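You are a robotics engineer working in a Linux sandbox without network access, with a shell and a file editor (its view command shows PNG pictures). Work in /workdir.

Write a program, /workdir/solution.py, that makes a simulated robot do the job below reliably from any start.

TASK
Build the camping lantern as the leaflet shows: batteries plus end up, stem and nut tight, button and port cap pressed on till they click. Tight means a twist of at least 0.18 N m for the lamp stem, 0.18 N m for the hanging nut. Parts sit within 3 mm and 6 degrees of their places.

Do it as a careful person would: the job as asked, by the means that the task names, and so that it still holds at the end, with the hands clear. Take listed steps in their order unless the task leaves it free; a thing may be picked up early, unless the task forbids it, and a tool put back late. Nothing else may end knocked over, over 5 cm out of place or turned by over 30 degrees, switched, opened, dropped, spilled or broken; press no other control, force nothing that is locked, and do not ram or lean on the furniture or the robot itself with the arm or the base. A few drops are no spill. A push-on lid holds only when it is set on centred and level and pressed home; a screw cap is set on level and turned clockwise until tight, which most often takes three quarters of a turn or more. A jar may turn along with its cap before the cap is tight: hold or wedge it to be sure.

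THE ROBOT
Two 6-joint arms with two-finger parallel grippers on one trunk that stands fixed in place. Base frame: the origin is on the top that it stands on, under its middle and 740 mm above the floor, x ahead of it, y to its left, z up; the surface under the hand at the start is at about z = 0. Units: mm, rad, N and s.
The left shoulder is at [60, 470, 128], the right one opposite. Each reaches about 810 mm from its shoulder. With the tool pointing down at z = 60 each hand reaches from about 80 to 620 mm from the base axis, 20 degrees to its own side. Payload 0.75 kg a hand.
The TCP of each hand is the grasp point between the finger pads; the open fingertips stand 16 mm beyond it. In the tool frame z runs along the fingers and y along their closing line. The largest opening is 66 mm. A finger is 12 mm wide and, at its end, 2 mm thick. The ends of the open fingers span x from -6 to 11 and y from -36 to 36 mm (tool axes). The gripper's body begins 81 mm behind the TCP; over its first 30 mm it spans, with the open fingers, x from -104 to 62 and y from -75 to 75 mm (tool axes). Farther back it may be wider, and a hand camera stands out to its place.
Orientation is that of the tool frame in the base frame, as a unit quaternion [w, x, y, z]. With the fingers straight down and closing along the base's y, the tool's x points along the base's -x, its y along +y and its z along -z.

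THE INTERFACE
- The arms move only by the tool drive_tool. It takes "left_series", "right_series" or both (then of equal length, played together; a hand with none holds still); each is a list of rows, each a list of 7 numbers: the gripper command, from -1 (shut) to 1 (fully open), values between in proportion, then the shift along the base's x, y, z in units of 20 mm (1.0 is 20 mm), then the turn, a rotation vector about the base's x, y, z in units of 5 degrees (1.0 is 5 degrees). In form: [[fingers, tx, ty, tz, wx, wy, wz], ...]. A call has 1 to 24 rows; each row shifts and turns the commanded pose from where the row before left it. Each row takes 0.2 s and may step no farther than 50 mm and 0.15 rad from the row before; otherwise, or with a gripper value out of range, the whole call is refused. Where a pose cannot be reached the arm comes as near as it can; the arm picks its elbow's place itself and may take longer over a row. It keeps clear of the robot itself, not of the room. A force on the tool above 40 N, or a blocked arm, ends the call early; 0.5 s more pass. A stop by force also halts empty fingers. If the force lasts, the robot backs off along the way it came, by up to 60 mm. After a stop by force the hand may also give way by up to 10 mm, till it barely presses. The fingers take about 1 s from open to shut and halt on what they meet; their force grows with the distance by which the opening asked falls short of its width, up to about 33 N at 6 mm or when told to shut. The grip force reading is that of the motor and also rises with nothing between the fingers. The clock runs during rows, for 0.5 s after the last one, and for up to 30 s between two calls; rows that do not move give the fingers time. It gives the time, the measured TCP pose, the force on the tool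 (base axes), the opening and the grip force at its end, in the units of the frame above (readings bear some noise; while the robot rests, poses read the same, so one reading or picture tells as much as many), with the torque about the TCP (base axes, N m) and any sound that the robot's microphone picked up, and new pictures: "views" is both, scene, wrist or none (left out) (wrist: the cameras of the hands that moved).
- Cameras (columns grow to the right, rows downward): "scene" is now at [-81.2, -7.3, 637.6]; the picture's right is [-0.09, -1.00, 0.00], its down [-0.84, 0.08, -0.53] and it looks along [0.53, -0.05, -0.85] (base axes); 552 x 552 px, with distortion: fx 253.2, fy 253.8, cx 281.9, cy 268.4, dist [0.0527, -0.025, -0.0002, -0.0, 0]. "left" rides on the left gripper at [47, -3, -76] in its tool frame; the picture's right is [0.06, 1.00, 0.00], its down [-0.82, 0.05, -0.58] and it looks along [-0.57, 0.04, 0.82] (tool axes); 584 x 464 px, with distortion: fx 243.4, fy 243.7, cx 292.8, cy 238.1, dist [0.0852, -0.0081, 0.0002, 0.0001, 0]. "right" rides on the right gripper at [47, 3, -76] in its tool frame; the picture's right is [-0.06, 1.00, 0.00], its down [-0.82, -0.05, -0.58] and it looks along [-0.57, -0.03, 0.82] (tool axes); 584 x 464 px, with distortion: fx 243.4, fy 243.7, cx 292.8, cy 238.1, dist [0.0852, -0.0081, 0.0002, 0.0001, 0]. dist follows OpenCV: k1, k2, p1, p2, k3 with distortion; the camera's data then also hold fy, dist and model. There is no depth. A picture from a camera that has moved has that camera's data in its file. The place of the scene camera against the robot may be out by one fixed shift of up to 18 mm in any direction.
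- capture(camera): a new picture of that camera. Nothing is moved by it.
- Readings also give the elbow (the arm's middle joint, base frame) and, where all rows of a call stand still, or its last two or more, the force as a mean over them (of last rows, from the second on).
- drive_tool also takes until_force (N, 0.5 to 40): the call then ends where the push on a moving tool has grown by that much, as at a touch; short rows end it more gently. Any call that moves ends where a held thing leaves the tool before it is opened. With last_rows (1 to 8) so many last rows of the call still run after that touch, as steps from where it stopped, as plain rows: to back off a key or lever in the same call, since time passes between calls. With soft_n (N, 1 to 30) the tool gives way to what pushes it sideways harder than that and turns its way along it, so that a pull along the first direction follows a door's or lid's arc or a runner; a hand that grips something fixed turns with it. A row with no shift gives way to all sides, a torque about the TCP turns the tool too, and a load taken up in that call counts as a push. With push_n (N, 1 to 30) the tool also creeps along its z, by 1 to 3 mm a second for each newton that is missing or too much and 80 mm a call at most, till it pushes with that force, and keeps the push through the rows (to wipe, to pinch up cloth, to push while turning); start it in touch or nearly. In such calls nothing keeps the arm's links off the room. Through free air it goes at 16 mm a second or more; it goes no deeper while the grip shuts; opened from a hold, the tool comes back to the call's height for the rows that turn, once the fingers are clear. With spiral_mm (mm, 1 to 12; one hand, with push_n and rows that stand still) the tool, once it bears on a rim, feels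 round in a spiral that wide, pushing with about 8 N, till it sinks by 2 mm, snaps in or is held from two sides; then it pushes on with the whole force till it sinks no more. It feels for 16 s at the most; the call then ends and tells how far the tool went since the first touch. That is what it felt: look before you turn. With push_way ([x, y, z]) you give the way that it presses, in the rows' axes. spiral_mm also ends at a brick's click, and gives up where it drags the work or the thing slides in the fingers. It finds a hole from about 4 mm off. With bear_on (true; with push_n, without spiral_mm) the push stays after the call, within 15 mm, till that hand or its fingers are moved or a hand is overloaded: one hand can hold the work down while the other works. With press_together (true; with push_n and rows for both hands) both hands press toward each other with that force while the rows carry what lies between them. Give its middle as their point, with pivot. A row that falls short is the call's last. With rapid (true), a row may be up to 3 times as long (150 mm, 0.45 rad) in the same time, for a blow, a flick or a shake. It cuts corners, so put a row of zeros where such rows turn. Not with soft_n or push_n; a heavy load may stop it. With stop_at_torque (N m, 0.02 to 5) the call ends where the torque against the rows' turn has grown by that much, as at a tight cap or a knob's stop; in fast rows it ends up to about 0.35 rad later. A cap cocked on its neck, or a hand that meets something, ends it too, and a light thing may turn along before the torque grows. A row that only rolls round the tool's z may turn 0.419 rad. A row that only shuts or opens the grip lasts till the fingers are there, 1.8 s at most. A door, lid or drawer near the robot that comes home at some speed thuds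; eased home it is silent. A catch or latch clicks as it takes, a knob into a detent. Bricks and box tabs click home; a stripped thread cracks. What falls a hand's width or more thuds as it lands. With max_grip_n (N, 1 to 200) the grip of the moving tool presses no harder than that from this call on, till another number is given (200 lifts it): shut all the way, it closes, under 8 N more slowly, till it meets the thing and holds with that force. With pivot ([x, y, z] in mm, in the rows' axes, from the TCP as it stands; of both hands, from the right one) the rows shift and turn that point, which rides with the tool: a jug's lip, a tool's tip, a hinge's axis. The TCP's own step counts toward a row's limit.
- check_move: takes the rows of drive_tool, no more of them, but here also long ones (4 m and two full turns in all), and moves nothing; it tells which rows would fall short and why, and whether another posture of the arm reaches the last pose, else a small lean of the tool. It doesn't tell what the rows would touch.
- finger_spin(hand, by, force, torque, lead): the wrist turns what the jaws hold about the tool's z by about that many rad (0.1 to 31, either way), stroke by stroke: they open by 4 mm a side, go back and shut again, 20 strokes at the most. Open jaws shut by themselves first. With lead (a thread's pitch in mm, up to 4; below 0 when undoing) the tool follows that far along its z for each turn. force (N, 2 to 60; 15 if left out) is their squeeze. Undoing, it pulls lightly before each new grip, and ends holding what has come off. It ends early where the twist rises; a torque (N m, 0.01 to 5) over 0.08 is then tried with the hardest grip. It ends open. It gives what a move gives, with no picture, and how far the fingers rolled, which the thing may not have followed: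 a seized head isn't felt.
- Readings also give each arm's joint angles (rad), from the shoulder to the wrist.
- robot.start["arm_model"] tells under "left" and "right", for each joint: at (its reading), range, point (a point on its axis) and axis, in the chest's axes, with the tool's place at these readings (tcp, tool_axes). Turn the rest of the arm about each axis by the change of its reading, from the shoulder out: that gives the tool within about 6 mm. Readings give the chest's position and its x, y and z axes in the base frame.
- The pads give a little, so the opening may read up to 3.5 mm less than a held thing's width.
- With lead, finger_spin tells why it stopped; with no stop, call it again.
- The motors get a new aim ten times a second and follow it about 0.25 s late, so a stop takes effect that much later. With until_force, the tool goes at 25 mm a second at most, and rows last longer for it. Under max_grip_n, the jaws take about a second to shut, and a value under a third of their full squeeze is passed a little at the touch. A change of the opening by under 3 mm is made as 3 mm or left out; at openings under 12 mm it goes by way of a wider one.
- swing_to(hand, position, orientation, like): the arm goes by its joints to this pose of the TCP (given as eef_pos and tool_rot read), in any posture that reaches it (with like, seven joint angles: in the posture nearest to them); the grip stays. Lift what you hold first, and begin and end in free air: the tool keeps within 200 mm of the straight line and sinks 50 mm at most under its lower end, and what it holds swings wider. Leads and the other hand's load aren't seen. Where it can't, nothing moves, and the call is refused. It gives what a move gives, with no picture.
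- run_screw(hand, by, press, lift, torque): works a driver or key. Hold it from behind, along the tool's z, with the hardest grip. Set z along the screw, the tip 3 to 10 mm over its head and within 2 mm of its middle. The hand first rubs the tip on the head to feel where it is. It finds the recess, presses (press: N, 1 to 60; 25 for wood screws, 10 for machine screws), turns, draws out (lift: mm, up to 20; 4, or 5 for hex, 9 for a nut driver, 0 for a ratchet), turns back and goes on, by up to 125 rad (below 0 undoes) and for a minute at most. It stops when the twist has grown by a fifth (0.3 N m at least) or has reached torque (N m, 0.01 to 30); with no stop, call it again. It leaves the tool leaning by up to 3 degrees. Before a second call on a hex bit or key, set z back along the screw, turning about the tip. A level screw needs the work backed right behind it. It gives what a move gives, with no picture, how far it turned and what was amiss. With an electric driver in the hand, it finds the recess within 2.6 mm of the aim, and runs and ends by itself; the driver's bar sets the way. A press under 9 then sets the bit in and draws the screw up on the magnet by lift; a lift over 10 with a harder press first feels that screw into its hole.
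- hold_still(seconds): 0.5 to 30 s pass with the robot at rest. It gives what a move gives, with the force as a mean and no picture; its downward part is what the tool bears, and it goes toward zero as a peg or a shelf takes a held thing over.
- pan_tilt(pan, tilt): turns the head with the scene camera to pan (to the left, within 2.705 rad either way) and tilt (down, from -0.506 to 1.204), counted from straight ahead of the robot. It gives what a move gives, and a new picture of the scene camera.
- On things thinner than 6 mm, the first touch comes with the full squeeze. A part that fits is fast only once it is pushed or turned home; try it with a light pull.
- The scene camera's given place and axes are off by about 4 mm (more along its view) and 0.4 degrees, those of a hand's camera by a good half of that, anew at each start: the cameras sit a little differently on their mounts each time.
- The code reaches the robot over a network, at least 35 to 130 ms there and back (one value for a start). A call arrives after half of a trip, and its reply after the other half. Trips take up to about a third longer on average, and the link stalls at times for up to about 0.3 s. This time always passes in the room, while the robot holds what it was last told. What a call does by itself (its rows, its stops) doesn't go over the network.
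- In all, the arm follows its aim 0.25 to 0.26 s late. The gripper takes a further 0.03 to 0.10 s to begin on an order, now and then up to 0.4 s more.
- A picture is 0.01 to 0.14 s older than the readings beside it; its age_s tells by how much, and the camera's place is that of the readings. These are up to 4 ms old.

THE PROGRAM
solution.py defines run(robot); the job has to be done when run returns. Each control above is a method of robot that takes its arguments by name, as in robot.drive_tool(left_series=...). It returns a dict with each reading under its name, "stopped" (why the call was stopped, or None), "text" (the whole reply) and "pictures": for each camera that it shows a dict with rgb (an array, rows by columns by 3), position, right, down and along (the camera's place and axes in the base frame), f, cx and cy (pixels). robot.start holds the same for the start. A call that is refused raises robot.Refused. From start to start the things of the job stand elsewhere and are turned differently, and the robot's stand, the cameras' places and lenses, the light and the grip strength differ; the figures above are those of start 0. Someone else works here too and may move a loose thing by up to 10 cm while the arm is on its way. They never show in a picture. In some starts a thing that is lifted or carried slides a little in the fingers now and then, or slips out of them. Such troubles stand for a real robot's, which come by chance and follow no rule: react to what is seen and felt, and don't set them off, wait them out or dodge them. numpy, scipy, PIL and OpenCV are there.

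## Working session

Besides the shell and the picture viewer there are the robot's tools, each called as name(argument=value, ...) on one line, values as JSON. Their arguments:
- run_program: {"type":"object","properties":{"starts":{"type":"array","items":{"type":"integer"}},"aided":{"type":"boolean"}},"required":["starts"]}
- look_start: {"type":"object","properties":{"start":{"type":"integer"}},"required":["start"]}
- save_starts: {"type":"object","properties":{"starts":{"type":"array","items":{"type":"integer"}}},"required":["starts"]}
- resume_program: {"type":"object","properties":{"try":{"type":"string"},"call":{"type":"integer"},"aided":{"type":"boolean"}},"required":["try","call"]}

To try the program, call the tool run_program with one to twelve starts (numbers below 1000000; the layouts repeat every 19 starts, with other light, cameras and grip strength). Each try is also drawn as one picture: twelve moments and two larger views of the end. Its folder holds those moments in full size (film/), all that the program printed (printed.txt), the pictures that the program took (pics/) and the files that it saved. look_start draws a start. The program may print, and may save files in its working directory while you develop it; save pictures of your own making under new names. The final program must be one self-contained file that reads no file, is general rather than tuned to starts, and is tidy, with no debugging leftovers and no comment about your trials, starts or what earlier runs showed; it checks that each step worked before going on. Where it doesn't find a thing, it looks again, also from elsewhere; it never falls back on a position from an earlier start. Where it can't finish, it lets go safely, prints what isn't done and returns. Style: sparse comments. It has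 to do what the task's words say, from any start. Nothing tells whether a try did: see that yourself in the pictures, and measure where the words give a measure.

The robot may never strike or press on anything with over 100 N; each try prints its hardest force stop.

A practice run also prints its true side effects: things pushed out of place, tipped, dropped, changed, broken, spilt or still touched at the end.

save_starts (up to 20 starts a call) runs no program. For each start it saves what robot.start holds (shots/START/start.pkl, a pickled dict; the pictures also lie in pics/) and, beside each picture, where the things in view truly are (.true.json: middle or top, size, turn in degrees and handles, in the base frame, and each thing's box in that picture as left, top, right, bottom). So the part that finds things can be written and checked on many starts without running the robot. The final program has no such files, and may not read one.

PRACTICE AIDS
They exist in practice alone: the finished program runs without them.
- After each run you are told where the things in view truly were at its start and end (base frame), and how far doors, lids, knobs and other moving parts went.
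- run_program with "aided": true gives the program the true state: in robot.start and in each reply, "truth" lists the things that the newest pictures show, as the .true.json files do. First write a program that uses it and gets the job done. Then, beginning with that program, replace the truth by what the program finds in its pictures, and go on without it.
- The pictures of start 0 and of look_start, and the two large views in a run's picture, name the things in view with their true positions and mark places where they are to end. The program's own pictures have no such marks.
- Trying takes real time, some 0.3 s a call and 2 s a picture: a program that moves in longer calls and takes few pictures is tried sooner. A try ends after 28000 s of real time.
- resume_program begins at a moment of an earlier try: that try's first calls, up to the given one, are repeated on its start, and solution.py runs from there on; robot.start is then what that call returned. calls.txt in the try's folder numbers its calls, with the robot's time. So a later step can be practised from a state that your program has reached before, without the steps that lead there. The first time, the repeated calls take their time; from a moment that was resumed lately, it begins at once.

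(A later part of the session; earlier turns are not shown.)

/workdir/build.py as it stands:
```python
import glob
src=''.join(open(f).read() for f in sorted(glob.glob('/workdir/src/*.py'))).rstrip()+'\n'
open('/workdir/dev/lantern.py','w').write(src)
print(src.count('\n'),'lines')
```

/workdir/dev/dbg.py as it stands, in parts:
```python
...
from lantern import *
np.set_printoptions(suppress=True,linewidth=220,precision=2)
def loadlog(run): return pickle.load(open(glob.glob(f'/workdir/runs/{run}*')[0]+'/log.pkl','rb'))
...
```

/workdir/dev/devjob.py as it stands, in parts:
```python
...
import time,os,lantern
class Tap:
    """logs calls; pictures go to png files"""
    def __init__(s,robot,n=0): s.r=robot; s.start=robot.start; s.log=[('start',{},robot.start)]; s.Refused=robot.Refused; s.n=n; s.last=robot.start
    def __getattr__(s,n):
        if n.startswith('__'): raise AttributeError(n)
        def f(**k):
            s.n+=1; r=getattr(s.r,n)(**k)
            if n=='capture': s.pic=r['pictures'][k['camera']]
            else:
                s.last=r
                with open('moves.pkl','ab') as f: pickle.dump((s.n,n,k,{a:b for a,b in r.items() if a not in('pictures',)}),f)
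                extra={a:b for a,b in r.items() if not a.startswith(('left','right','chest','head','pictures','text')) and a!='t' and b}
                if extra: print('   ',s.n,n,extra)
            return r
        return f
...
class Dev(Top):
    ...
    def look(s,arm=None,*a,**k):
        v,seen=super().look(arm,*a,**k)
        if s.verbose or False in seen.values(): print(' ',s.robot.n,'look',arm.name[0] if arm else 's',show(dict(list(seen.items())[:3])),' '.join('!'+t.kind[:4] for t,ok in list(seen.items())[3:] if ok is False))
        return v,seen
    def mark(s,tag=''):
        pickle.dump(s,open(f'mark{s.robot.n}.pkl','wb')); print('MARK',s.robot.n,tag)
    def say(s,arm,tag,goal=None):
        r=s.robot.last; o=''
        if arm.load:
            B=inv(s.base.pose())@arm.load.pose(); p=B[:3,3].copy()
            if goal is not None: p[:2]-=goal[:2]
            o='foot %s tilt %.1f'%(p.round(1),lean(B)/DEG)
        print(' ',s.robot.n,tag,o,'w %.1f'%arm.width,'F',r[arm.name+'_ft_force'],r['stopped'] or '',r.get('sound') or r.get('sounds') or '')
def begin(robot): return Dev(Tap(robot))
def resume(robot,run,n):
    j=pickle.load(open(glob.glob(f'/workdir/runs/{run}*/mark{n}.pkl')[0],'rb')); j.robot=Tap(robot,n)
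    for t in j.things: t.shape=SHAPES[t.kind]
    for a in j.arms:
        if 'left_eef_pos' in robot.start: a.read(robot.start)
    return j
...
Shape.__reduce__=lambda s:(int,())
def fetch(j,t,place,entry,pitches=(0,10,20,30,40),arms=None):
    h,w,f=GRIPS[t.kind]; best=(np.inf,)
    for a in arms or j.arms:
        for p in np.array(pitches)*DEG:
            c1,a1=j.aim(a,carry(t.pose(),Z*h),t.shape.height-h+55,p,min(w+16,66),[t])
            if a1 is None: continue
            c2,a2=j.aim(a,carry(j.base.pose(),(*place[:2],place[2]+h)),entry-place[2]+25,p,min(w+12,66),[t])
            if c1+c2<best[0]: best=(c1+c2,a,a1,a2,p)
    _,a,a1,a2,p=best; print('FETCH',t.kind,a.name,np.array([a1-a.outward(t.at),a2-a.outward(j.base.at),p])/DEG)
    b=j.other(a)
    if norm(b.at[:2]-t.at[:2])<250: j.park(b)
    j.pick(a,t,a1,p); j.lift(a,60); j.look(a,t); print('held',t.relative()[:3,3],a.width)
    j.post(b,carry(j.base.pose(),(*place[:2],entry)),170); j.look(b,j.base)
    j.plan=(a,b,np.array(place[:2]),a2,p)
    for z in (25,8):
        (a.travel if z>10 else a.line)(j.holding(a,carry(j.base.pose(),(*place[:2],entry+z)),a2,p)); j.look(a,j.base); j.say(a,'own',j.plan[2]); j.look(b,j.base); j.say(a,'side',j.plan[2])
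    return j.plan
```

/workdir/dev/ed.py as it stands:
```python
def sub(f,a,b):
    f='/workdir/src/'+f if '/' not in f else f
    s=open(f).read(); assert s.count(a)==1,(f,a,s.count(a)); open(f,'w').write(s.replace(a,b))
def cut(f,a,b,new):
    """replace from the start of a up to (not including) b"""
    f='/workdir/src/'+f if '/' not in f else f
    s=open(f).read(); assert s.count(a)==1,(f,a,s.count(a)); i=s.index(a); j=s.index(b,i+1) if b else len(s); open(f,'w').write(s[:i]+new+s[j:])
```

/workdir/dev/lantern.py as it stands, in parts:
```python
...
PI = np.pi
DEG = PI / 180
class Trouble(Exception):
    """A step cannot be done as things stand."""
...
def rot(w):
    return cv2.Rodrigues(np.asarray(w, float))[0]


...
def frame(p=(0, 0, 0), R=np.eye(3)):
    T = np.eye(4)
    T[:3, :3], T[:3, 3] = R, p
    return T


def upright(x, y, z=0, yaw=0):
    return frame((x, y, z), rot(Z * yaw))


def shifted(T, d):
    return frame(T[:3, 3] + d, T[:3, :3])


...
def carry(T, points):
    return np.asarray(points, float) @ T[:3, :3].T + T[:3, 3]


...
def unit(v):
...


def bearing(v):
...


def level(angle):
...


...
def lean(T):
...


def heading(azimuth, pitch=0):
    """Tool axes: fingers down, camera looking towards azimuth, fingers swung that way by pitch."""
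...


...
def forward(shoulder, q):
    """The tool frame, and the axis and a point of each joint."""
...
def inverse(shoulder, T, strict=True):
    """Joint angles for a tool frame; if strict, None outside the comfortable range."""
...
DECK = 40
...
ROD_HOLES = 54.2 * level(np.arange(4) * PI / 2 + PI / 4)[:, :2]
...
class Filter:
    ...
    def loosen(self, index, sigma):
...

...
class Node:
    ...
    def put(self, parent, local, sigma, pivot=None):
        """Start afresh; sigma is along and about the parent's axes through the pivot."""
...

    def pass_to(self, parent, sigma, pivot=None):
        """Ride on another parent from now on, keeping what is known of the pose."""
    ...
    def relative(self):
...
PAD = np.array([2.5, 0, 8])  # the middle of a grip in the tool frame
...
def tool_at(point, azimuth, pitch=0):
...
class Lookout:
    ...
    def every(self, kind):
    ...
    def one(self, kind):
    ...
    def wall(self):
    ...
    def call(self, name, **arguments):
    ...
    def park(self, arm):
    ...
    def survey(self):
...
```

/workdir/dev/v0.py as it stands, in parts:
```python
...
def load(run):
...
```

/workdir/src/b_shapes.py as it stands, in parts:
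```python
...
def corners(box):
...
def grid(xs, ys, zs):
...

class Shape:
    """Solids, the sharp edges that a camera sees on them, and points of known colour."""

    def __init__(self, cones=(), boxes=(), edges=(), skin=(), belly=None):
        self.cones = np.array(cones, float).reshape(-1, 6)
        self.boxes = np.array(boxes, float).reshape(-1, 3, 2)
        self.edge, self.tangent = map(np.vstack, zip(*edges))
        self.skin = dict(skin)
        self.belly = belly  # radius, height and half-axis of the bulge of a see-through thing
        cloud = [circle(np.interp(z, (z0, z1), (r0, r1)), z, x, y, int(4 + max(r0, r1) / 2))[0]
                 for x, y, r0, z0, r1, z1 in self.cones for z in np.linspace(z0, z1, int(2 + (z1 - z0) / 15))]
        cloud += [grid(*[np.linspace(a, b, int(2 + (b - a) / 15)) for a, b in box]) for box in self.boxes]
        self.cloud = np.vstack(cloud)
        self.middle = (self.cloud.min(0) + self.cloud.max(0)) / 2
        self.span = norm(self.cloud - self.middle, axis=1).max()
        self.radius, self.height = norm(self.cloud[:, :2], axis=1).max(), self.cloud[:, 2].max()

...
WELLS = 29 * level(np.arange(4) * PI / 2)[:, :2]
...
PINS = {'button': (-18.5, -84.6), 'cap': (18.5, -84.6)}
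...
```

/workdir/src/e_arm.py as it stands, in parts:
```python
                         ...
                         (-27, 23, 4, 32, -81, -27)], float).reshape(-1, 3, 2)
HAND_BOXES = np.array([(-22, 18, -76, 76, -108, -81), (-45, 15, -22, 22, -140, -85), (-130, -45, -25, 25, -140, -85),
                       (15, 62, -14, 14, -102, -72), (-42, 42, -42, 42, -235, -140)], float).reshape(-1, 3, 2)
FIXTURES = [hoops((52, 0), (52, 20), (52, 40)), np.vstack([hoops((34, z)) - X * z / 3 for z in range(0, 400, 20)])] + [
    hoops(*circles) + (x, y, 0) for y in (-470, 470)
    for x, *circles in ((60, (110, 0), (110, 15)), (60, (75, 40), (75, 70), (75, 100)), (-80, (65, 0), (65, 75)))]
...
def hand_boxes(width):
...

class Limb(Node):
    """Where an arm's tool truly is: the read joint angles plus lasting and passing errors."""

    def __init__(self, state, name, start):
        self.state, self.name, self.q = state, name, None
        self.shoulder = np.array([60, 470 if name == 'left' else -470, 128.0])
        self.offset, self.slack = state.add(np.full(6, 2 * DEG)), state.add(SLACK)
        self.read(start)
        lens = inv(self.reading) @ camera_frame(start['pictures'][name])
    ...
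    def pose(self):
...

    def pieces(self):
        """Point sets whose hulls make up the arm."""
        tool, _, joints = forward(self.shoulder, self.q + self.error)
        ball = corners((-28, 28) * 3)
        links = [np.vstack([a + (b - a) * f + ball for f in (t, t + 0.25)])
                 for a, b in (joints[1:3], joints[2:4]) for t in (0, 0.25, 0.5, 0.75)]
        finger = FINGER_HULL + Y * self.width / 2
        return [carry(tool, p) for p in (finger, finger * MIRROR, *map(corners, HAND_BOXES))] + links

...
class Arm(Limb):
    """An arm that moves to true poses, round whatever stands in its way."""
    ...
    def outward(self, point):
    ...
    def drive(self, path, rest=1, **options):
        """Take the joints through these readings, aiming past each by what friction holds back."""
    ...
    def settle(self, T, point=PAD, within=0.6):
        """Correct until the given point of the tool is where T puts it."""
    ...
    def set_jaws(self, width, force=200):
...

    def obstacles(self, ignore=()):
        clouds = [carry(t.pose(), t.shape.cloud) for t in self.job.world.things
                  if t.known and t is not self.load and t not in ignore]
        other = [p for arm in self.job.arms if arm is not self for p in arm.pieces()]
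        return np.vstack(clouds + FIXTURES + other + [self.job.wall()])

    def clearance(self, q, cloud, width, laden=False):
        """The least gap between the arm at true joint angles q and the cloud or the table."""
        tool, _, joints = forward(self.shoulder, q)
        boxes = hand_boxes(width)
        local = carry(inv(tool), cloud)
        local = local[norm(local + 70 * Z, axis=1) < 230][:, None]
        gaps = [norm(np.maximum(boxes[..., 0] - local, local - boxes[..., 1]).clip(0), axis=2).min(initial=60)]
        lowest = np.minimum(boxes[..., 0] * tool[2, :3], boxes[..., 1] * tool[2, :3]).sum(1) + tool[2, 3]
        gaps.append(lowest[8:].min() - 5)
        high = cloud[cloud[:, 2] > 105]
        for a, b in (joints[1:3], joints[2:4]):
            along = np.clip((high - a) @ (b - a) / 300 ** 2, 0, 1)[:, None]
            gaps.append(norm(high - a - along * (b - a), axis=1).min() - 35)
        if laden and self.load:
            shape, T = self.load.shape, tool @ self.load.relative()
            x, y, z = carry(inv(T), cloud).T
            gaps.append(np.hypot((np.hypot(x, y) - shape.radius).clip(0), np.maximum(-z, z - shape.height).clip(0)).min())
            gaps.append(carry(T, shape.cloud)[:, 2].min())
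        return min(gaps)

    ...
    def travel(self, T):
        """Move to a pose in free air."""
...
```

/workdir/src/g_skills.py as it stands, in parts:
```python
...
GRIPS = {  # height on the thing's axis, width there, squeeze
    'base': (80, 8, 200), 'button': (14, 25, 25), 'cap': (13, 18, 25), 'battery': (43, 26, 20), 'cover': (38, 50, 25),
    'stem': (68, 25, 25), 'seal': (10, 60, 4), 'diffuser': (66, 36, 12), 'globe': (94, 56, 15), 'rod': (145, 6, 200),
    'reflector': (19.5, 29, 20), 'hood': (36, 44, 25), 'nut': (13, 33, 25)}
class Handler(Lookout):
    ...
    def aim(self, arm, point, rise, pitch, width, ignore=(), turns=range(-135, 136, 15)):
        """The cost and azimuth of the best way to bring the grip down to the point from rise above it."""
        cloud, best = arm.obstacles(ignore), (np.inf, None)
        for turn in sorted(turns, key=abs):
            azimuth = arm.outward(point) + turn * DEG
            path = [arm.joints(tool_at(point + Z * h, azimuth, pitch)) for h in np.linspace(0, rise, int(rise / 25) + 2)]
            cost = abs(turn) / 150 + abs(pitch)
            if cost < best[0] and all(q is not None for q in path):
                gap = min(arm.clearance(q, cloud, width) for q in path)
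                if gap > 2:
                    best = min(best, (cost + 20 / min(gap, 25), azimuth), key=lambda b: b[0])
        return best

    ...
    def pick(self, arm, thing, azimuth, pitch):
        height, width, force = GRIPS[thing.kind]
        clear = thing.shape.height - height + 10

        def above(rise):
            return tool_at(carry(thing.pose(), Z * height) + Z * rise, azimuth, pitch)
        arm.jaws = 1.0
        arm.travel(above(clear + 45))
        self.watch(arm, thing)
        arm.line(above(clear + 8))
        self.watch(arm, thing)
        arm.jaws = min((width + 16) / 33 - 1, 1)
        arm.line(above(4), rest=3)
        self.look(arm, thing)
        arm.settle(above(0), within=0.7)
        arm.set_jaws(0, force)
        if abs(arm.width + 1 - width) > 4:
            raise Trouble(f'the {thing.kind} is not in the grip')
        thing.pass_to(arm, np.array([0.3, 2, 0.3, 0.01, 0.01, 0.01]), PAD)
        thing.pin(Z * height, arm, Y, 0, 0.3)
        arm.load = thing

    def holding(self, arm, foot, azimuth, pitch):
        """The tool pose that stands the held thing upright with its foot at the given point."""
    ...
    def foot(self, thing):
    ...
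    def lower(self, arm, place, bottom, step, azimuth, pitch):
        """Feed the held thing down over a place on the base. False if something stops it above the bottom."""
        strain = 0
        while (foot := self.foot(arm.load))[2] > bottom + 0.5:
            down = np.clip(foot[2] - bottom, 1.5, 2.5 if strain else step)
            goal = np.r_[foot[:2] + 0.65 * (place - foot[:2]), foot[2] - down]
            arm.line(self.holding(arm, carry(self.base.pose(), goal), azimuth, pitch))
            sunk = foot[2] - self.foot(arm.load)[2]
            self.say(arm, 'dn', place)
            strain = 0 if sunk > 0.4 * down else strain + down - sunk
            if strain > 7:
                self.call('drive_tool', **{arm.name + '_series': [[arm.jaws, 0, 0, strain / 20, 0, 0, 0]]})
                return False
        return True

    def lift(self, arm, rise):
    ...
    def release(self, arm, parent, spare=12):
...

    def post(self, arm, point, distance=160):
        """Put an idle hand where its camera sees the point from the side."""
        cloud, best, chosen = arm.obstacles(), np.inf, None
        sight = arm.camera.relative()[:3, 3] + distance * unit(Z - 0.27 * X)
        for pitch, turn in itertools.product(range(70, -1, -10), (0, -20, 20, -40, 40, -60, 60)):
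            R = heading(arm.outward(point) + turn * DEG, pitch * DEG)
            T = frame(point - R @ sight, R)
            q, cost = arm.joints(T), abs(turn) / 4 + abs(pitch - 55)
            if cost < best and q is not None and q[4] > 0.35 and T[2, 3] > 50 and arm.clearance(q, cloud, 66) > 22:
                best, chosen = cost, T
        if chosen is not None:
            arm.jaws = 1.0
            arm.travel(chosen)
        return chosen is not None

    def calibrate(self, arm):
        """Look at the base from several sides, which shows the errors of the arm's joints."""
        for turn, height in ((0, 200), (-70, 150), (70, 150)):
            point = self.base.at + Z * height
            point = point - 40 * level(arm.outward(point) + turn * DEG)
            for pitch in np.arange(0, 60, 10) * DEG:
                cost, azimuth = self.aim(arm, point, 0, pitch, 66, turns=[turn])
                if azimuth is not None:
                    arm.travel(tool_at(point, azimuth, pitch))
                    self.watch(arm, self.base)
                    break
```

View /workdir/v/z.png

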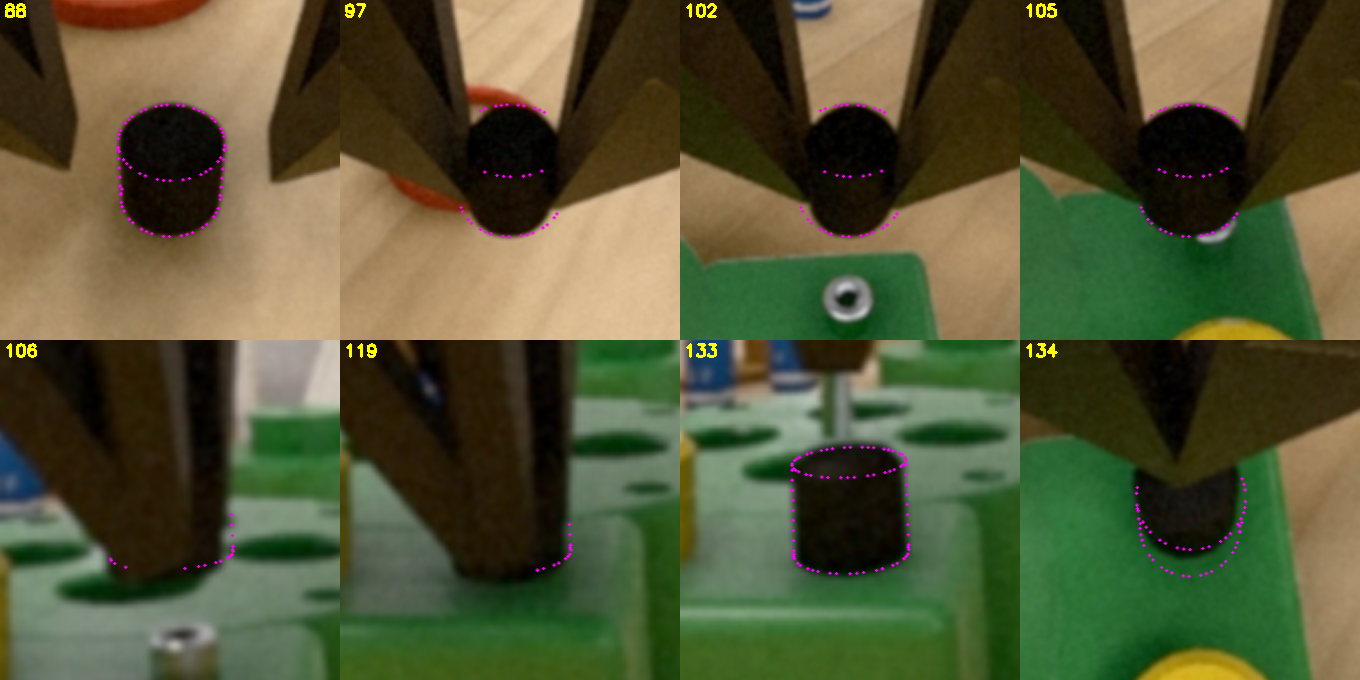

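```bash
cd /workdir/dev; python - <<'E'
from ed import *
sub('b_shapes.py','''class Shape:''','''def box_cloud(boxes):
    return np.vstack([grid(*[np.linspace(a, b, int(2 + (b - a) / 15)) for a, b in box]) for box in boxes])


class Shape:''')
sub('b_shapes.py','''        cloud += [grid(*[np.linspace(a, b, int(2 + (b - a) / 15)) for a, b in box]) for box in self.boxes]
        self.cloud = np.vstack(cloud)
''','''        self.cloud = np.vstack(cloud + [box_cloud([box]) for box in self.boxes])
''')
sub('e_arm.py','''class Limb(Node):''','''HAND_CLOUD = box_cloud(hand_boxes(60))
LINK_CLOUD = corners((-24, 24) * 3)


class Limb(Node):''')
sub('e_arm.py','''    def pieces(self):''','''    def cloud(self, q):
        """Points all over the arm at true joint angles q."""
        tool, _, joints = forward(self.shoulder, q)
        links = [p + LINK_CLOUD for a, b in (joints[1:3], joints[2:4]) for p in np.linspace(a, b, 10)]
        return np.vstack(links + [carry(tool, HAND_CLOUD)])

    def pieces(self):''')
cut('e_arm.py','    def obstacles(','    def clearance','''    def obstacles(self, ignore=(), alone=False):
        clouds = [carry(t.pose(), t.shape.cloud) for t in self.job.world.things
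                  if t.known and t is not self.load and t not in ignore]
        other = [arm.cloud(arm.q + arm.error) for arm in self.job.arms if arm is not self and not alone]
        return np.vstack(clouds + FIXTURES + other + [self.job.wall()])

''')
sub('g_skills.py','arm.obstacles(ignore), (np.inf','arm.obstacles(ignore, alone=True), (np.inf')
cut('g_skills.py','    def post(','    def calibrate','''    def post(self, arm, point, work):
        """Put the idle hand where it sees the point from the side, clear of the other hand's poses of work."""
        worker, best, chosen = self.other(arm), np.inf, None
        cloud = np.vstack([arm.obstacles()] + [worker.cloud(inverse(worker.shoulder, T, False)) for T in work])
        for distance, pitch, turn in itertools.product((170, 200, 240), range(70, 0, -10), range(-60, 61, 20)):
            R = heading(arm.outward(point) + turn * DEG, pitch * DEG)
            T = frame(point - R @ (arm.camera.relative()[:3, 3] + distance * unit(Z - 0.2 * X)), R)
            q = arm.joints(T)
            cost = abs(turn) / 6 + abs(pitch - 55) + distance / 2 + 25 * abs(R[:, 1] @ work[0][:3, 0])
            if cost < best and q is not None and q[4] > 0.35 and T[2, 3] > 50 and arm.clearance(q, cloud, 66) > 25:
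                best, chosen = cost, T
        if chosen is None:
            return self.park(arm)
        arm.jaws = 1.0
        arm.travel(chosen)

''')
sub('g_skills.py',"'cap': (13, 18, 25)","'cap': (14, 18, 10)")
sub('/workdir/dev/devjob.py',"j.post(b,carry(j.base.pose(),(*place[:2],entry)),170); j.look(b,j.base)","j.post(b,carry(j.base.pose(),(*place[:2],entry)),[j.holding(a,carry(j.base.pose(),(*place[:2],z)),a2,p) for z in np.linspace(place[2],entry+40,4)])")
sub('/workdir/dev/devjob.py',"        r=s.robot.last; o=''\n","""        r=s.robot.last; o=''
        if tag=='dn': print('(%.1f %.1f %.1f F%.0f)'%(*(s.foot(arm.load)-(*goal,0)),r[arm.name+'_ft_force'][2]),end=''); return
""")
E
cd ..; python build.py; cat > solution.py <<'E'
import sys; sys.path.insert(0,'/workdir/dev')
from devjob import *
def run(robot):
    j=resume(robot,'015',134)
    for k in PINS: j.one(k).put(j.base,upright(*PINS[k],41),np.array([2,2,1,0,0,0]))
    for t,w in zip(j.every('battery'),WELLS):
        a,b,g,az,p=fetch(j,t,(*w,14),40)
        print(j.lower(a,g,36,2,az,p) and j.lower(a,g,0,8,az,p)); j.look(b,j.base)
        j.release(a,j.base); j.lift(a,70); j.look(b,j.base); j.look(a,j.base); print(j.foot(t)); j.mark()
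    t=j.one('cover'); a,b,g,az,p=fetch(j,t,(0,0,40),100); j.mark()
    print(j.lower(a,g,82,6,az,p)); j.look(b,j.base); j.look(a,j.base); j.mark()
    print(j.lower(a,g,70,2,az,p) and j.lower(a,g,30,5,az,p)); j.look(b,j.base)
    j.release(a,j.base); j.lift(a,70); j.look(b,j.base); j.look(a,j.base); print(j.foot(t)); j.mark()
E
```

```text
1112 lines
```

resume_program(try="015_start1", call=134)

```text
start 1: the program ran to its end; ended at 519 s after 201 calls; force stops 0; side effects: none; picture: runs/016_start1/film.png
truly, at the start (base frame, mm): lantern base middle [188.0, -11.0, 50.0], turned -43.0 degrees; large battery middle [328.0, -215.0, 25.0], turned -156.0 degrees; guard rod middle [320.0, 348.0, 88.0], turned -80.0 degrees; large battery middle [122.0, 197.0, 25.0], turned 13.0 degrees; guard rod middle [362.0, 356.0, 88.0], turned -80.0 degrees; large battery middle [290.0, 272.0, 25.0], turned -177.0 degrees; guard rod middle [405.0, 364.0, 88.0], turned -80.0 degrees; large battery middle [348.0, 287.0, 25.0], turned -30.0 degrees; guard rod middle [447.0, 372.0, 88.0], turned -80.0 degrees; battery cover middle [393.0, 185.0, 23.0], turned -19.0 degrees; diffuser tube middle [106.0, 257.0, 37.0], turned 58.0 degrees; globe seal middle [443.0, -160.0, 4.0], turned 2.0 degrees; lantern globe middle [572.0, -185.0, 50.0], turned -9.0 degrees; reflector disc middle [372.0, -8.0, 12.0], turned -151.0 degrees; lantern hood middle [597.0, -352.0, 20.0], turned 158.0 degrees; lamp stem middle [502.0, 382.0, 76.0], turned -80.0 degrees
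truly, at the end (base frame, mm): lantern base middle [187.0, -10.0, 50.0], turned -44.0 degrees; guard rod middle [320.0, 348.0, 88.0], turned -80.0 degrees; guard rod middle [362.0, 356.0, 88.0], turned -80.0 degrees; guard rod middle [405.0, 364.0, 88.0], turned -80.0 degrees; guard rod middle [447.0, 372.0, 88.0], turned -80.0 degrees; battery cover middle [201.0, 5.0, 65.0], turned -56.0 degrees; diffuser tube middle [106.0, 257.0, 37.0], turned 58.0 degrees; globe seal middle [443.0, -160.0, 4.0], turned 2.0 degrees; lantern globe middle [572.0, -185.0, 50.0], turned -9.0 degrees; reflector disc middle [372.0, -8.0, 12.0], turned -151.0 degrees; lantern hood middle [597.0, -352.0, 20.0], turned 158.0 degrees; lamp stem middle [502.0, 382.0, 76.0], turned -80.0 degrees; hanging nut middle [274.0, -286.0, 17.0], turned 120.0 degrees; dimmer button middle [129.0, -44.0, 51.0], turned -119.0 degrees; port cap middle [156.0, -70.0, 50.0], turned -179.0 degrees; leaflet middle [605.0, 115.0, 133.0], turned -84.0 degrees
)(-1.0 -0.4 42.5 F4)(0.3 -0.8 40.2 F5)(-0.1 -0.1 39.2 F2)(-0.1 0.1 36.4 F0)(-0.1 0.1 29.8 F5)(-0.1 0.5 21.0 F4)(0.2 0.4 12.6 F5)(1.1 -0.4 11.6 F15)False
[ 0.97 28.93 11.24]
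MARK 210 
FETCH battery left [-15.    43.18   0.  ]
held [ 2.36  0.08 51.14] 24.8
  226 look l base:0.77,3 !cove:0.33,1 refl:0.74,2 !butt
  226 own foot [ 1.8  1.2 62.3] tilt 1.1 w 24.8 F [0.2, 2.2, 3.0]  
  227 side foot [ 1.8  1.2 62.4] tilt 1.1 w 24.8 F [0.2, 2.2, 3.0]  
  229 look l base:0.74,3 refl:0.62,0 !butt
  229 own foot [ 2.7  0.4 50.3] tilt 0.4 w 24.8 F [0.7, -3.5, 4.9]  
  230 side foot [ 2.7  0.4 50.4] tilt 0.4 w 24.8 F [0.7, -3.5, 4.9]  
(1.5 0.8 48.4 F5)(-0.8 0.8 45.2 F5)(-0.1 -0.0 43.1 F4)(-0.1 -0.0 40.7 F4)(0.2 -0.2 39.2 F4)(-0.4 0.3 36.0 F2)(-0.0 0.4 29.0 F4)(-0.1 0.5 20.9 F5)(-0.9 0.1 12.3 F3)(0.7 -0.7 11.7 F17)False
  246 look l base:0.75,1 cove:0.65,1 refl:0.72,1 !butt
[-28.34  -0.05  11.21]
MARK 246 
FETCH battery right [  0.   -28.39  30.  ]
held [24.78 -0.1  43.86] 25.0
  268 look r base:0.88,2 cove:0.84,0 refl:0.78,0 !diff
  268 own foot [ 0.8 -1.5 76. ] tilt 1.0 w 25.0 F [-0.2, 0.8, 4.4]  
  269 side foot [ 0.8 -1.6 76.1] tilt 1.1 w 25.0 F [-0.2, 0.8, 4.4]  
  271 look r base:0.84,1 cove:0.84,0 refl:0.71,0 !diff
  271 own foot [ 1.1 -0.1 47.9] tilt 0.1 w 25.0 F [-0.6, 0.2, 4.3]  
  272 side foot [ 1.1 -0.1 48. ] tilt 0.1 w 25.0 F [-0.6, 0.2, 4.3]  
(1.0 0.1 44.8 F3)(-0.2 0.2 42.8 F2)(-0.1 0.3 40.5 F4)(-0.8 0.3 36.9 F2)(0.5 -0.1 36.7 F1)(-0.4 0.1 35.1 F-0)(0.5 0.3 28.0 F3)(0.3 -0.1 18.8 F2)(-0.4 -0.4 12.5 F4)(-0.7 1.3 11.5 F14)False
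[ -0.5  -28.19  10.83]
MARK 288 
FETCH cover left [0. 0. 0.]
held [ 2.82  0.19 45.53] 48.8
  305 own foot [  2.9  -4.6 127.2] tilt 1.0 w 48.4 F [-5.8, 18.2, -6.5]  
  306 side foot [  2.6  -5.  125.6] tilt 0.9 w 48.4 F [-5.8, 18.2, -6.5]  
  308 look l base:0.91,3 cove:0.67,0 !refl:0.44,1 !butt
  308 own foot [  0.8   1.3 107.7] tilt 0.2 w 48.4 F [5.9, -18.4, 2.6]  
  309 side foot [  0.7   1.3 107.1] tilt 0.1 w 48.4 F [5.9, -18.4, 2.6]  
MARK 309 
(0.3 1.8 102.6 F3)(-0.8 1.0 94.9 F3)(0.4 -0.0 91.9 F5)(-0.1 0.2 87.6 F4)(0.3 -0.4 81.1 F5)True
  316 look l base:0.83,6 cove:0.65,0 refl:0.53,2 !butt
MARK 316 
(0.0 0.6 79.3 F5)(0.4 -0.1 76.8 F6)(-0.2 -0.3 72.3 F4)(0.0 -0.4 70.8 F4)(-0.8 0.2 68.4 F4)(0.0 0.0 65.8 F3)(0.1 -0.1 61.2 F5)(0.2 0.3 55.5 F5)(-0.8 1.0 49.9 F4)(-1.2 -0.5 44.9 F3)(-0.1 0.1 41.7 F7)(0.1 -0.0 41.4 F16)(0.3 -0.1 41.3 F17)False
  335 look l base:0.90,3 cove:0.56,2 !refl:0.39,1 !seal !butt
[ 0.36  0.56 41.82]
MARK 335
```

```bash
cd /workdir/dev; python see.py 016 raw cover:1.2 305 306 315 331 334 335 dots 331 335
```

```text
(no output)
```

View /workdir/v/z.png

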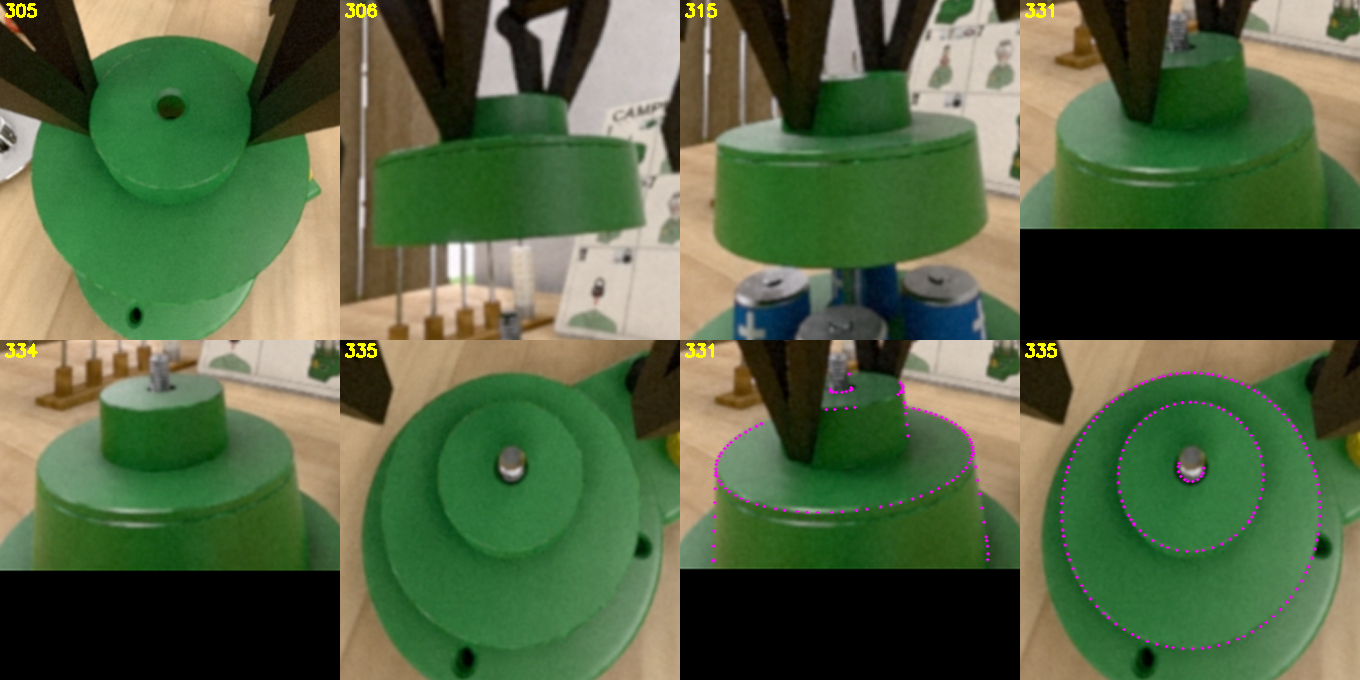

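```bash
cd /workdir/dev; python - <<'E'
from ed import *
sub('/workdir/dev/devjob.py',"        if s.verbose or False in seen.values(): print(","        print(")
sub('/workdir/dev/devjob.py',"[3:] if ok is False))","[3:] if ok is False),file=sys.stdout if s.verbose or (arm and seen.get(arm.load) is False) or list(seen.values())[:1]==[False] else open('looks.txt','a'))")
sub('/workdir/dev/devjob.py',"j.look(a,j.base); j.say(a,'own',j.plan[2]); j.look(b,j.base); j.say(a,'side',j.plan[2])","j.look(a,j.base); f=j.foot(t); j.look(b,j.base); print(j.robot.n,'side fix',j.foot(t)-f,end=' ')")
sub('/workdir/dev/devjob.py',"'own'","'own'") if 0 else None
sub('g_skills.py',"unit(Z - 0.2 * X)","unit(Z - 0.3 * X)")
sub('g_skills.py','''            return tool_at(carry(thing.pose(), Z * height) + Z * rise, azimuth, pitch)
''','''            centred = level(azimuth) * PAD[0] * (thing.kind in ('stem', 'nut'))
            return tool_at(carry(thing.pose(), Z * height) + Z * rise - centred, azimuth, pitch)
''')
sub('g_skills.py',"'stem': (68, 25, 25)","'stem': (63, 25, 25)")
E
cd ..; python build.py; cat > solution.py <<'E'
import sys; sys.path.insert(0,'/workdir/dev')
from devjob import *
def run(robot):
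    j=resume(robot,'016',335)
    t=j.one('stem'); a,b,g,az,p=fetch(j,t,(0,0,88),100,pitches=[0]); j.mark()
    print(j.lower(a,g,80,2,az,p)); j.look(b,j.base); j.mark()
    for i in range(3):
        r=j.call('finger_spin',hand=a.name,by=6.3,force=20,torque=.25,lead=1.25); j.say(a,'spin',g); print(r[a.name+'_torque'],a.q/DEG,r['t'])
        if a.load: a.load.pass_to(j.base,np.array([1,1,3,.02,.02,0])); a.load=None
        j.world.state.loosen(j.base.index,np.array([3,3,0,0,0,.1])); j.world.state.loosen(t.index,np.array([0,0,2,0,0,0]))
        j.look(b,j.base); print(j.foot(t),bearing(j.base.pose()[:3,0])/DEG,carry(inv(j.base.pose()),a.at))
    j.mark()
E
```

```text
1113 lines
```

resume_program(try="016_start1", call=335)

```text
start 1: the program ran to its end; ended at 584 s after 32 calls; force stops 2, the hardest at 55 N; side effects: none; picture: runs/017_start1/film.png
truly, at the start (base frame, mm): lantern base middle [188.0, -11.0, 50.0], turned -43.0 degrees; large battery middle [328.0, -215.0, 25.0], turned -156.0 degrees; guard rod middle [320.0, 348.0, 88.0], turned -80.0 degrees; large battery middle [122.0, 197.0, 25.0], turned 13.0 degrees; guard rod middle [362.0, 356.0, 88.0], turned -80.0 degrees; large battery middle [290.0, 272.0, 25.0], turned -177.0 degrees; guard rod middle [405.0, 364.0, 88.0], turned -80.0 degrees; large battery middle [348.0, 287.0, 25.0], turned -30.0 degrees; guard rod middle [447.0, 372.0, 88.0], turned -80.0 degrees; battery cover middle [393.0, 185.0, 23.0], turned -19.0 degrees; diffuser tube middle [106.0, 257.0, 37.0], turned 58.0 degrees; globe seal middle [443.0, -160.0, 4.0], turned 2.0 degrees; lantern globe middle [572.0, -185.0, 50.0], turned -9.0 degrees; reflector disc middle [372.0, -8.0,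 12.0], turned -151.0 degrees; lantern hood middle [597.0, -352.0, 20.0], turned 158.0 degrees; lamp stem middle [502.0, 382.0, 76.0], turned -80.0 degrees
truly, at the end (base frame, mm): lantern base middle [181.0, 8.0, 50.0], turned -50.0 degrees; guard rod middle [320.0, 348.0, 88.0], turned -80.0 degrees; large battery middle [81.0, 203.0, 13.0], turned 83.0 degrees; guard rod middle [362.0, 356.0, 88.0], turned -80.0 degrees; large battery middle [289.0, 271.0, 25.0], turned 180.0 degrees; guard rod middle [404.0, 364.0, 88.0], turned -80.0 degrees; large battery middle [219.0, 39.0, 37.0], turned 159.0 degrees; guard rod middle [447.0, 372.0, 88.0], turned -80.0 degrees; battery cover middle [213.0, -12.0, 80.0], turned -60.0 degrees; diffuser tube middle [106.0, 257.0, 37.0], turned 58.0 degrees; globe seal middle [443.0, -160.0, 4.0], turned 2.0 degrees; lantern globe middle [572.0, -185.0, 50.0], turned -9.0 degrees; reflector disc middle [372.0, -8.0, 12.0], turned -151.0 degrees; lantern hood middle [597.0, -352.0, 20.0], turned 158.0 degrees; lamp stem middle [218.0, -268.0, 13.0], turned 57.0 degrees; hanging nut middle [194.0, -332.0, 17.0], turned 30.0 degrees
}
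    343 drive_tool {'stops so far': '2, the hardest at 55 N'}
    344 drive_tool {'stops so far': '2, the hardest at 55 N'}
    345 drive_tool {'stops so far': '2, the hardest at 55 N'}
    346 drive_tool {'stops so far': '2, the hardest at 55 N'}
    347 drive_tool {'stops so far': '2, the hardest at 55 N'}
held [ 0.58 -0.17 71.29] 24.8
    349 drive_tool {'stops so far': '2, the hardest at 55 N'}
    350 drive_tool {'stops so far': '2, the hardest at 55 N'}
  351 look l !base:0.17,13 !cove:0.25,3 stem:0.63,1 !butt !cap
  352 look r !base:0.25,32 !cove:0.16,3 stem:0.81,5 
352 side fix [-2.87 -0.41  3.08]     353 drive_tool {'stops so far': '2, the hardest at 55 N'}
  354 look l !base:0.11,12 !cove:0.18,18 stem:0.64,0 !butt !cap
  355 look r !base:0.19,0 !cove:0.15,0 stem:0.76,1 
355 side fix [-0.46 -0.06  0.36] MARK 355 
    356 drive_tool {'stops so far': '2, the hardest at 55 N'}
(0.3 -3.0 122.9 F10)    357 drive_tool {'stops so far': '2, the hardest at 55 N'}
(0.5 -2.7 122.8 F15)    358 drive_tool {'stops so far': '2, the hardest at 55 N'}
(-0.3 -1.2 122.6 F24)    359 drive_tool {'stops so far': '2, the hardest at 55 N'}
(-0.0 -0.7 122.4 F25)    360 drive_tool {'stops so far': '2, the hardest at 55 N'}
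False
  361 look r !base:0.16,0 !cove:0.18,0 stem:0.56,0 
MARK 361 
    362 finger_spin {'stopped': 'the grip shut on nothing', 'heard': 'thud', 'stops so far': '2, the hardest at 55 N', 'fingers rolled': 2.618, 'strokes': 2}
  362 spin foot [ 17.6   6.4 115. ] tilt 2.3 w 0.0 F [4.7, -14.3, 7.2] the grip shut on nothing 
[0.27, 0.11, 0.01] [-72.38  33.21  48.97   1.37 100.52 174.58] 579.9
  363 look r !base:0.26,10 !cove:0.10,34 !stem:0.16,2 
[ 17.6    6.35 115.02] -43.42074040912507 [ 18.83   4.25 185.93]
    364 finger_spin {'stopped': 'the jaws are shut, and hold nothing', 'stops so far': '2, the hardest at 55 N'}
  364 spin  w 0.0 F [4.3, -15.0, 6.3] the jaws are shut, and hold nothing 
[0.25, 0.09, -0.06] [-72.38  33.21  48.97   1.37 100.52 174.58] 582.1
  365 look r !base:0.25,5 !cove:0.14,12 stem:0.50,13 
[ 15.89   5.7  116.85] -27.94443968018658 [ 34.18  -2.47 186.51]
    366 finger_spin {'stopped': 'the jaws are shut, and hold nothing', 'stops so far': '2, the hardest at 55 N'}
  366 spin  w 0.0 F [4.8, -14.6, 5.6] the jaws are shut, and hold nothing 
[0.3, 0.11, 0.0] [-72.38  33.21  48.97   1.37 100.52 174.58] 584.3
  367 look r !base:0.15,4 !cove:0.15,24 stem:0.48,6 
[ 16.53   6.19 117.92] -16.67889077200543 [ 40.39 -12.02 187.14]
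MARK 367
```

```bash
cd /workdir; head -5 runs/017_start1/printed.txt; grep -n -i "stop\|force" runs/017_start1/calls.txt | head; sed -n '134,137p;170,172p' runs/017_start1/calls.txt;  sed -n '134,137p;170,172p' runs/016_start1/calls.txt
```

```text
FETCH stem left [60.  0.  0.]
    336 drive_tool {'stops so far': '2, the hardest at 55 N'}
    338 drive_tool {'stops so far': '2, the hardest at 55 N'}
    340 drive_tool {'stops so far': '2, the hardest at 55 N'}
    342 drive_tool {'stops so far': '2, the hardest at 55 N'}
134 225.0 s capture
135 230.8 s drive_tool
136 233.8 s drive_tool
137 239.2 s drive_tool
170 280.8 s capture
171 282.4 s drive_tool
172 284.4 s drive_tool
134 225.0 s capture
135 230.8 s drive_tool
136 233.8 s drive_tool
137 239.2 s drive_tool
170 280.8 s capture
171 282.4 s drive_tool
172 284.4 s drive_tool
```

```bash
cd /workdir/dev; python - <<'E'
from ed import *
sub('g_skills.py',"            self.say(arm, 'dn', place)\n","")
sub('e_arm.py',"(-130, -45, -25, 25, -140, -85)","(-130, -45, -25, 25, -140, -96)")
sub('g_skills.py',"'seal': (10, 60, 4)","'seal': (10.5, 60, 3)")
sub('g_skills.py',"        arm.set_jaws(0, force)\n","        arm.set_jaws(width - 6 if thing.kind == 'seal' else 0, force)\n")
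sub('g_skills.py',"if abs(arm.width + 1 - width) > 4:","if abs(arm.width + 1.5 - width) > 5:")
cut('/workdir/dev/devjob.py','def fetch(',None,'''_line=Arm.line
def line(s,T,*a,**k):
    r=_line(s,T,*a,**k); j=s.job
    if s.load and s.load is not j.base and getattr(s.load,'place',None) is not None:
        f=j.foot(s.load)-(*s.load.place,0)
        if norm(f[:2])<30: log('(%.1f %.1f %.1f F%.0f)'%(*f,r[s.name+'_ft_force'][2]),end='')
    return r
Arm.line=line
def wrapm(name,loud,after=None):
    if not hasattr(Top,name): return
    def f(s,*a,**k):
        d=' '.join(x.kind if isinstance(x,Thing) else x.name[0] if isinstance(x,Arm) else '%.0f'%(x/DEG) if isinstance(x,float) and name=='pick' else '' for x in a)
        log('\\n%d %s %s'%(s.robot.n,name,d))
        try: r=getattr(Top,name)(s,*a,**k)
        except Trouble as e: log(s.robot.n,name,d,'TROUBLE',e,loud=not getattr(e,'told',0)); e.told=1; raise
        log(s.robot.n,name,' '.join(d.split()),after(s,r,*a,**k) if after else '',loud=loud); return r
    setattr(Dev,name,f)
wrapm('pick',1,lambda s,r,arm,t,*a,**k:'w%.1f'%arm.width)
wrapm('lower',0,lambda s,r,*a,**k:r)
wrapm('install',1,lambda s,r,t,*a,**k:'%s tilt %.1f'%((s.foot(t)-(*t.place,0)).round(1),lean(t.pose())/DEG))
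for n in ('post','brace','park','release'): wrapm(n,0)
''')
sub('/workdir/dev/devjob.py',"class Tap:","""def log(*a,loud=False,**k):
    with open('log.txt','a') as f: print(*a,file=f,**k)
    if loud: print(*a,**k)
class Tap:""")
sub('/workdir/dev/devjob.py',"if extra: print('   ',s.n,n,extra)","extra.pop('stops so far',0)\n                if extra: log(' ',s.n,n,' '.join(f'{a}: {b}' for a,b in extra.items()),loud=True)")
sub('/workdir/dev/devjob.py',"        print(' ',s.robot.n,'look'","        log(' ',s.robot.n,'look'")
sub('/workdir/dev/devjob.py',",file=sys.stdout if s.verbose or (arm and seen.get(arm.load) is False) or list(seen.values())[:1]==[False] else open('looks.txt','a'))",",*[(s.foot(x.load).round(1),round(lean(x.load.pose())/DEG,1),seen.get(x.load),x.width) for x in s.arms if x.load])")
sub('/workdir/dev/dbg.py',"precision=2)","precision=2,legacy='1.25')")
E
cat > ../src/h_build.py <<'E'
# ---------------------------------------------------------------- building

SEATS = {  # heights of a part's foot: where it is level with the top of what it goes on, where fits begin, and home
    'button': (48, [48], 43), 'cap': (48, [48], 43), 'battery': (40, [40], 11.5), 'cover': (100, [80], 42),
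    'stem': (100, [100], 97), 'seal': (225, [88], 73), 'diffuser': (225, [168], 88), 'globe': (225, [88], 77),
    'rod': (72, [40], 25), 'reflector': (225, [225, 177], 171), 'hood': (225, [208], 180), 'nut': (225, [225], 222)}
PITCHES = {'stem': [0], 'nut': [0], 'seal': [50], 'button': [0, 10, 20], 'cap': [0, 10, 20]}


class Builder(Handler):
    """The steps of the leaflet."""

    def spot(self, thing, z):
        return carry(self.base.pose(), (*thing.place, z))

    def plan(self, thing):
        (height, width, _), (top, _, home) = GRIPS[thing.kind], SEATS[thing.kind]
        best, chosen = np.inf, None
        for pitch, arm in itertools.product(np.multiply(PITCHES.get(thing.kind, range(0, 41, 10)), DEG), self.arms):
            first, take = self.aim(arm, carry(thing.pose(), Z * height), thing.shape.height - height + 55, pitch,
                                   min(width + 16, 66), [thing])
            if first + pitch < best:
                second, give = self.aim(arm, self.spot(thing, home + height), top - home + 20, pitch, min(width + 12, 66), [thing])
                if first + second < best:
                    best, chosen = first + second, (arm, take, give, pitch)
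        if not chosen:
            raise Trouble(f'no way to grip the {thing.kind}')
        return chosen

    def compare(self, arm):
        self.look(arm, self.base)
        self.look(self.other(arm), self.base)

    def insert(self, arm, azimuth, pitch):
        thing = arm.load
        top, fits, home = SEATS[thing.kind]

        def at(z):
            return self.holding(arm, self.spot(thing, z), azimuth, pitch)
        self.post(self.other(arm), self.spot(thing, 0.8 * fits[0]), [at(z) for z in np.linspace(home, top + 30, 6)])
        arm.travel(at(top + 20))
        self.compare(arm)
        for fit in fits:
            self.lower(arm, thing.place, fit + 10, 12, azimuth, pitch)
            for attempt in range(4):
                self.compare(arm)
                if self.lower(arm, thing.place, max(fit - 4, home), 2, azimuth, pitch) or self.foot(thing)[2] < fit - 2.5:
                    break
                self.look(self.other(arm), self.base)
                arm.line(at(self.foot(thing)[2] + 7))
            else:
                raise Trouble(f'the {thing.kind} does not go on')
        self.lower(arm, thing.place, home - 12 * (thing.kind != 'seal'), 6, azimuth, pitch)
        self.compare(arm)

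    def press(self, arm, thing, azimuth):
        arm.set_jaws(0)
        arm.settle(tool_at(self.spot(thing, 74), azimuth, 0), within=1)
        reply = arm.drive([], rest=10, push_n=28, push_way=[0, 0, -1])
        self.lift(arm, 40)

    def brace(self, arm, work):
        """Hold the base down with the idle hand's fingertips, clear of the other hand's poses of work."""
        worker, best, chosen = self.other(arm), -np.inf, None
        fixed = arm.obstacles([self.base], alone=True)
        moving = np.vstack([worker.cloud(inverse(worker.shoulder, T, False)) for T in work])
        for side, pitch, turn, roll in itertools.product(range(4), (30, 40, 50, 60), range(-60, 61, 20), (0, -1, 1)):
            point = carry(self.base.pose(), (58 + 3 * (side == 3)) * level(side * PI / 2) + Z * DECK)
            R = heading(arm.outward(point) + turn * DEG, pitch * DEG) @ rot(Z * roll * PI / 2)
            T = frame(point - R @ (5, 0, 16), R)
            q = arm.joints(T)
            if q is not None and q[4] > 0.35 and arm.joints(shifted(T, Z * 15 - 30 * R[:, 2])) is not None:
                merit = min(arm.clearance(q, fixed, 0), 6) * 5 - abs(turn) / 20 - pitch / 20 + 30
                if merit > best and (merit := merit - max(30 - arm.clearance(q, moving, 0), 0)) > best:
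                    best, chosen = merit, T
        arm.jaws = -1.0
        arm.travel(shifted(chosen, Z * 15 - 30 * chosen[:3, 2]))
        arm.line(shifted(chosen, Z * 8))
        arm.settle(shifted(chosen, Z * 5), within=1)
        arm.drive([], rest=8, push_n=12, push_way=[0, 0, -1], bear_on=True)

    def screw(self, arm):
        thing, helper = arm.load, self.other(arm)
        self.brace(helper, [arm.pose() @ upright(0, 0, 10, a) for a in np.arange(0, 2 * PI, 0.4)])
        thing.pass_to(self.base, np.array([1, 1, 5, 0.02, 0.02, 0]))
        arm.load = None
        for _ in range(4):
            reply = self.call('finger_spin', hand=arm.name, by=12, force=20, torque=0.26, lead=1.5)
            print(carry(inv(self.base.pose()), arm.at), reply[arm.name + '_torque'], arm.q / DEG, arm.width)
            arm.jaws = arm.width / 33 - 1
            self.look(arm, thing)
            if reply['stopped']:
                break
        helper.line(shifted(helper.pose(), Z * 20 - 30 * helper.pose()[:3, 2]))

    def install(self, thing):
        arm, take, give, pitch = self.plan(thing)
        if norm((self.other(arm).at - thing.at)[:2]) < 250:
            self.park(self.other(arm))
        self.pick(arm, thing, take, pitch)
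        self.lift(arm, 60)
        self.look(arm, thing)
        self.insert(arm, give, pitch)
        if thing.kind in ('stem', 'nut'):
            self.screw(arm)
        else:
            self.release(arm, self.base)
        self.lift(arm, 40)
        self.compare(arm)
        if thing.kind in PINS:
            self.press(arm, thing, give)

    def steps(self):
        places = {'battery': WELLS, 'rod': ROD_HOLES, **{kind: [place] for kind, place in PINS.items()}}
        for kind in SEATS:
            for thing, place in zip(self.every(kind), places.get(kind, [(0, 0)])):
                thing.place = np.array(place, float)
                yield thing


E
cd ..; python build.py; cat > solution.py <<'E'
import sys; sys.path.insert(0,'/workdir/dev')
from devjob import *
def run(robot):
    j=begin(robot); j.survey()
    for a in j.arms: j.calibrate(a); j.park(a)
    for t in j.steps():
        if t.kind in ('button','cap'): continue
        if t.kind=='nut': break
        j.install(t)
E
```

```text
1232 lines
```

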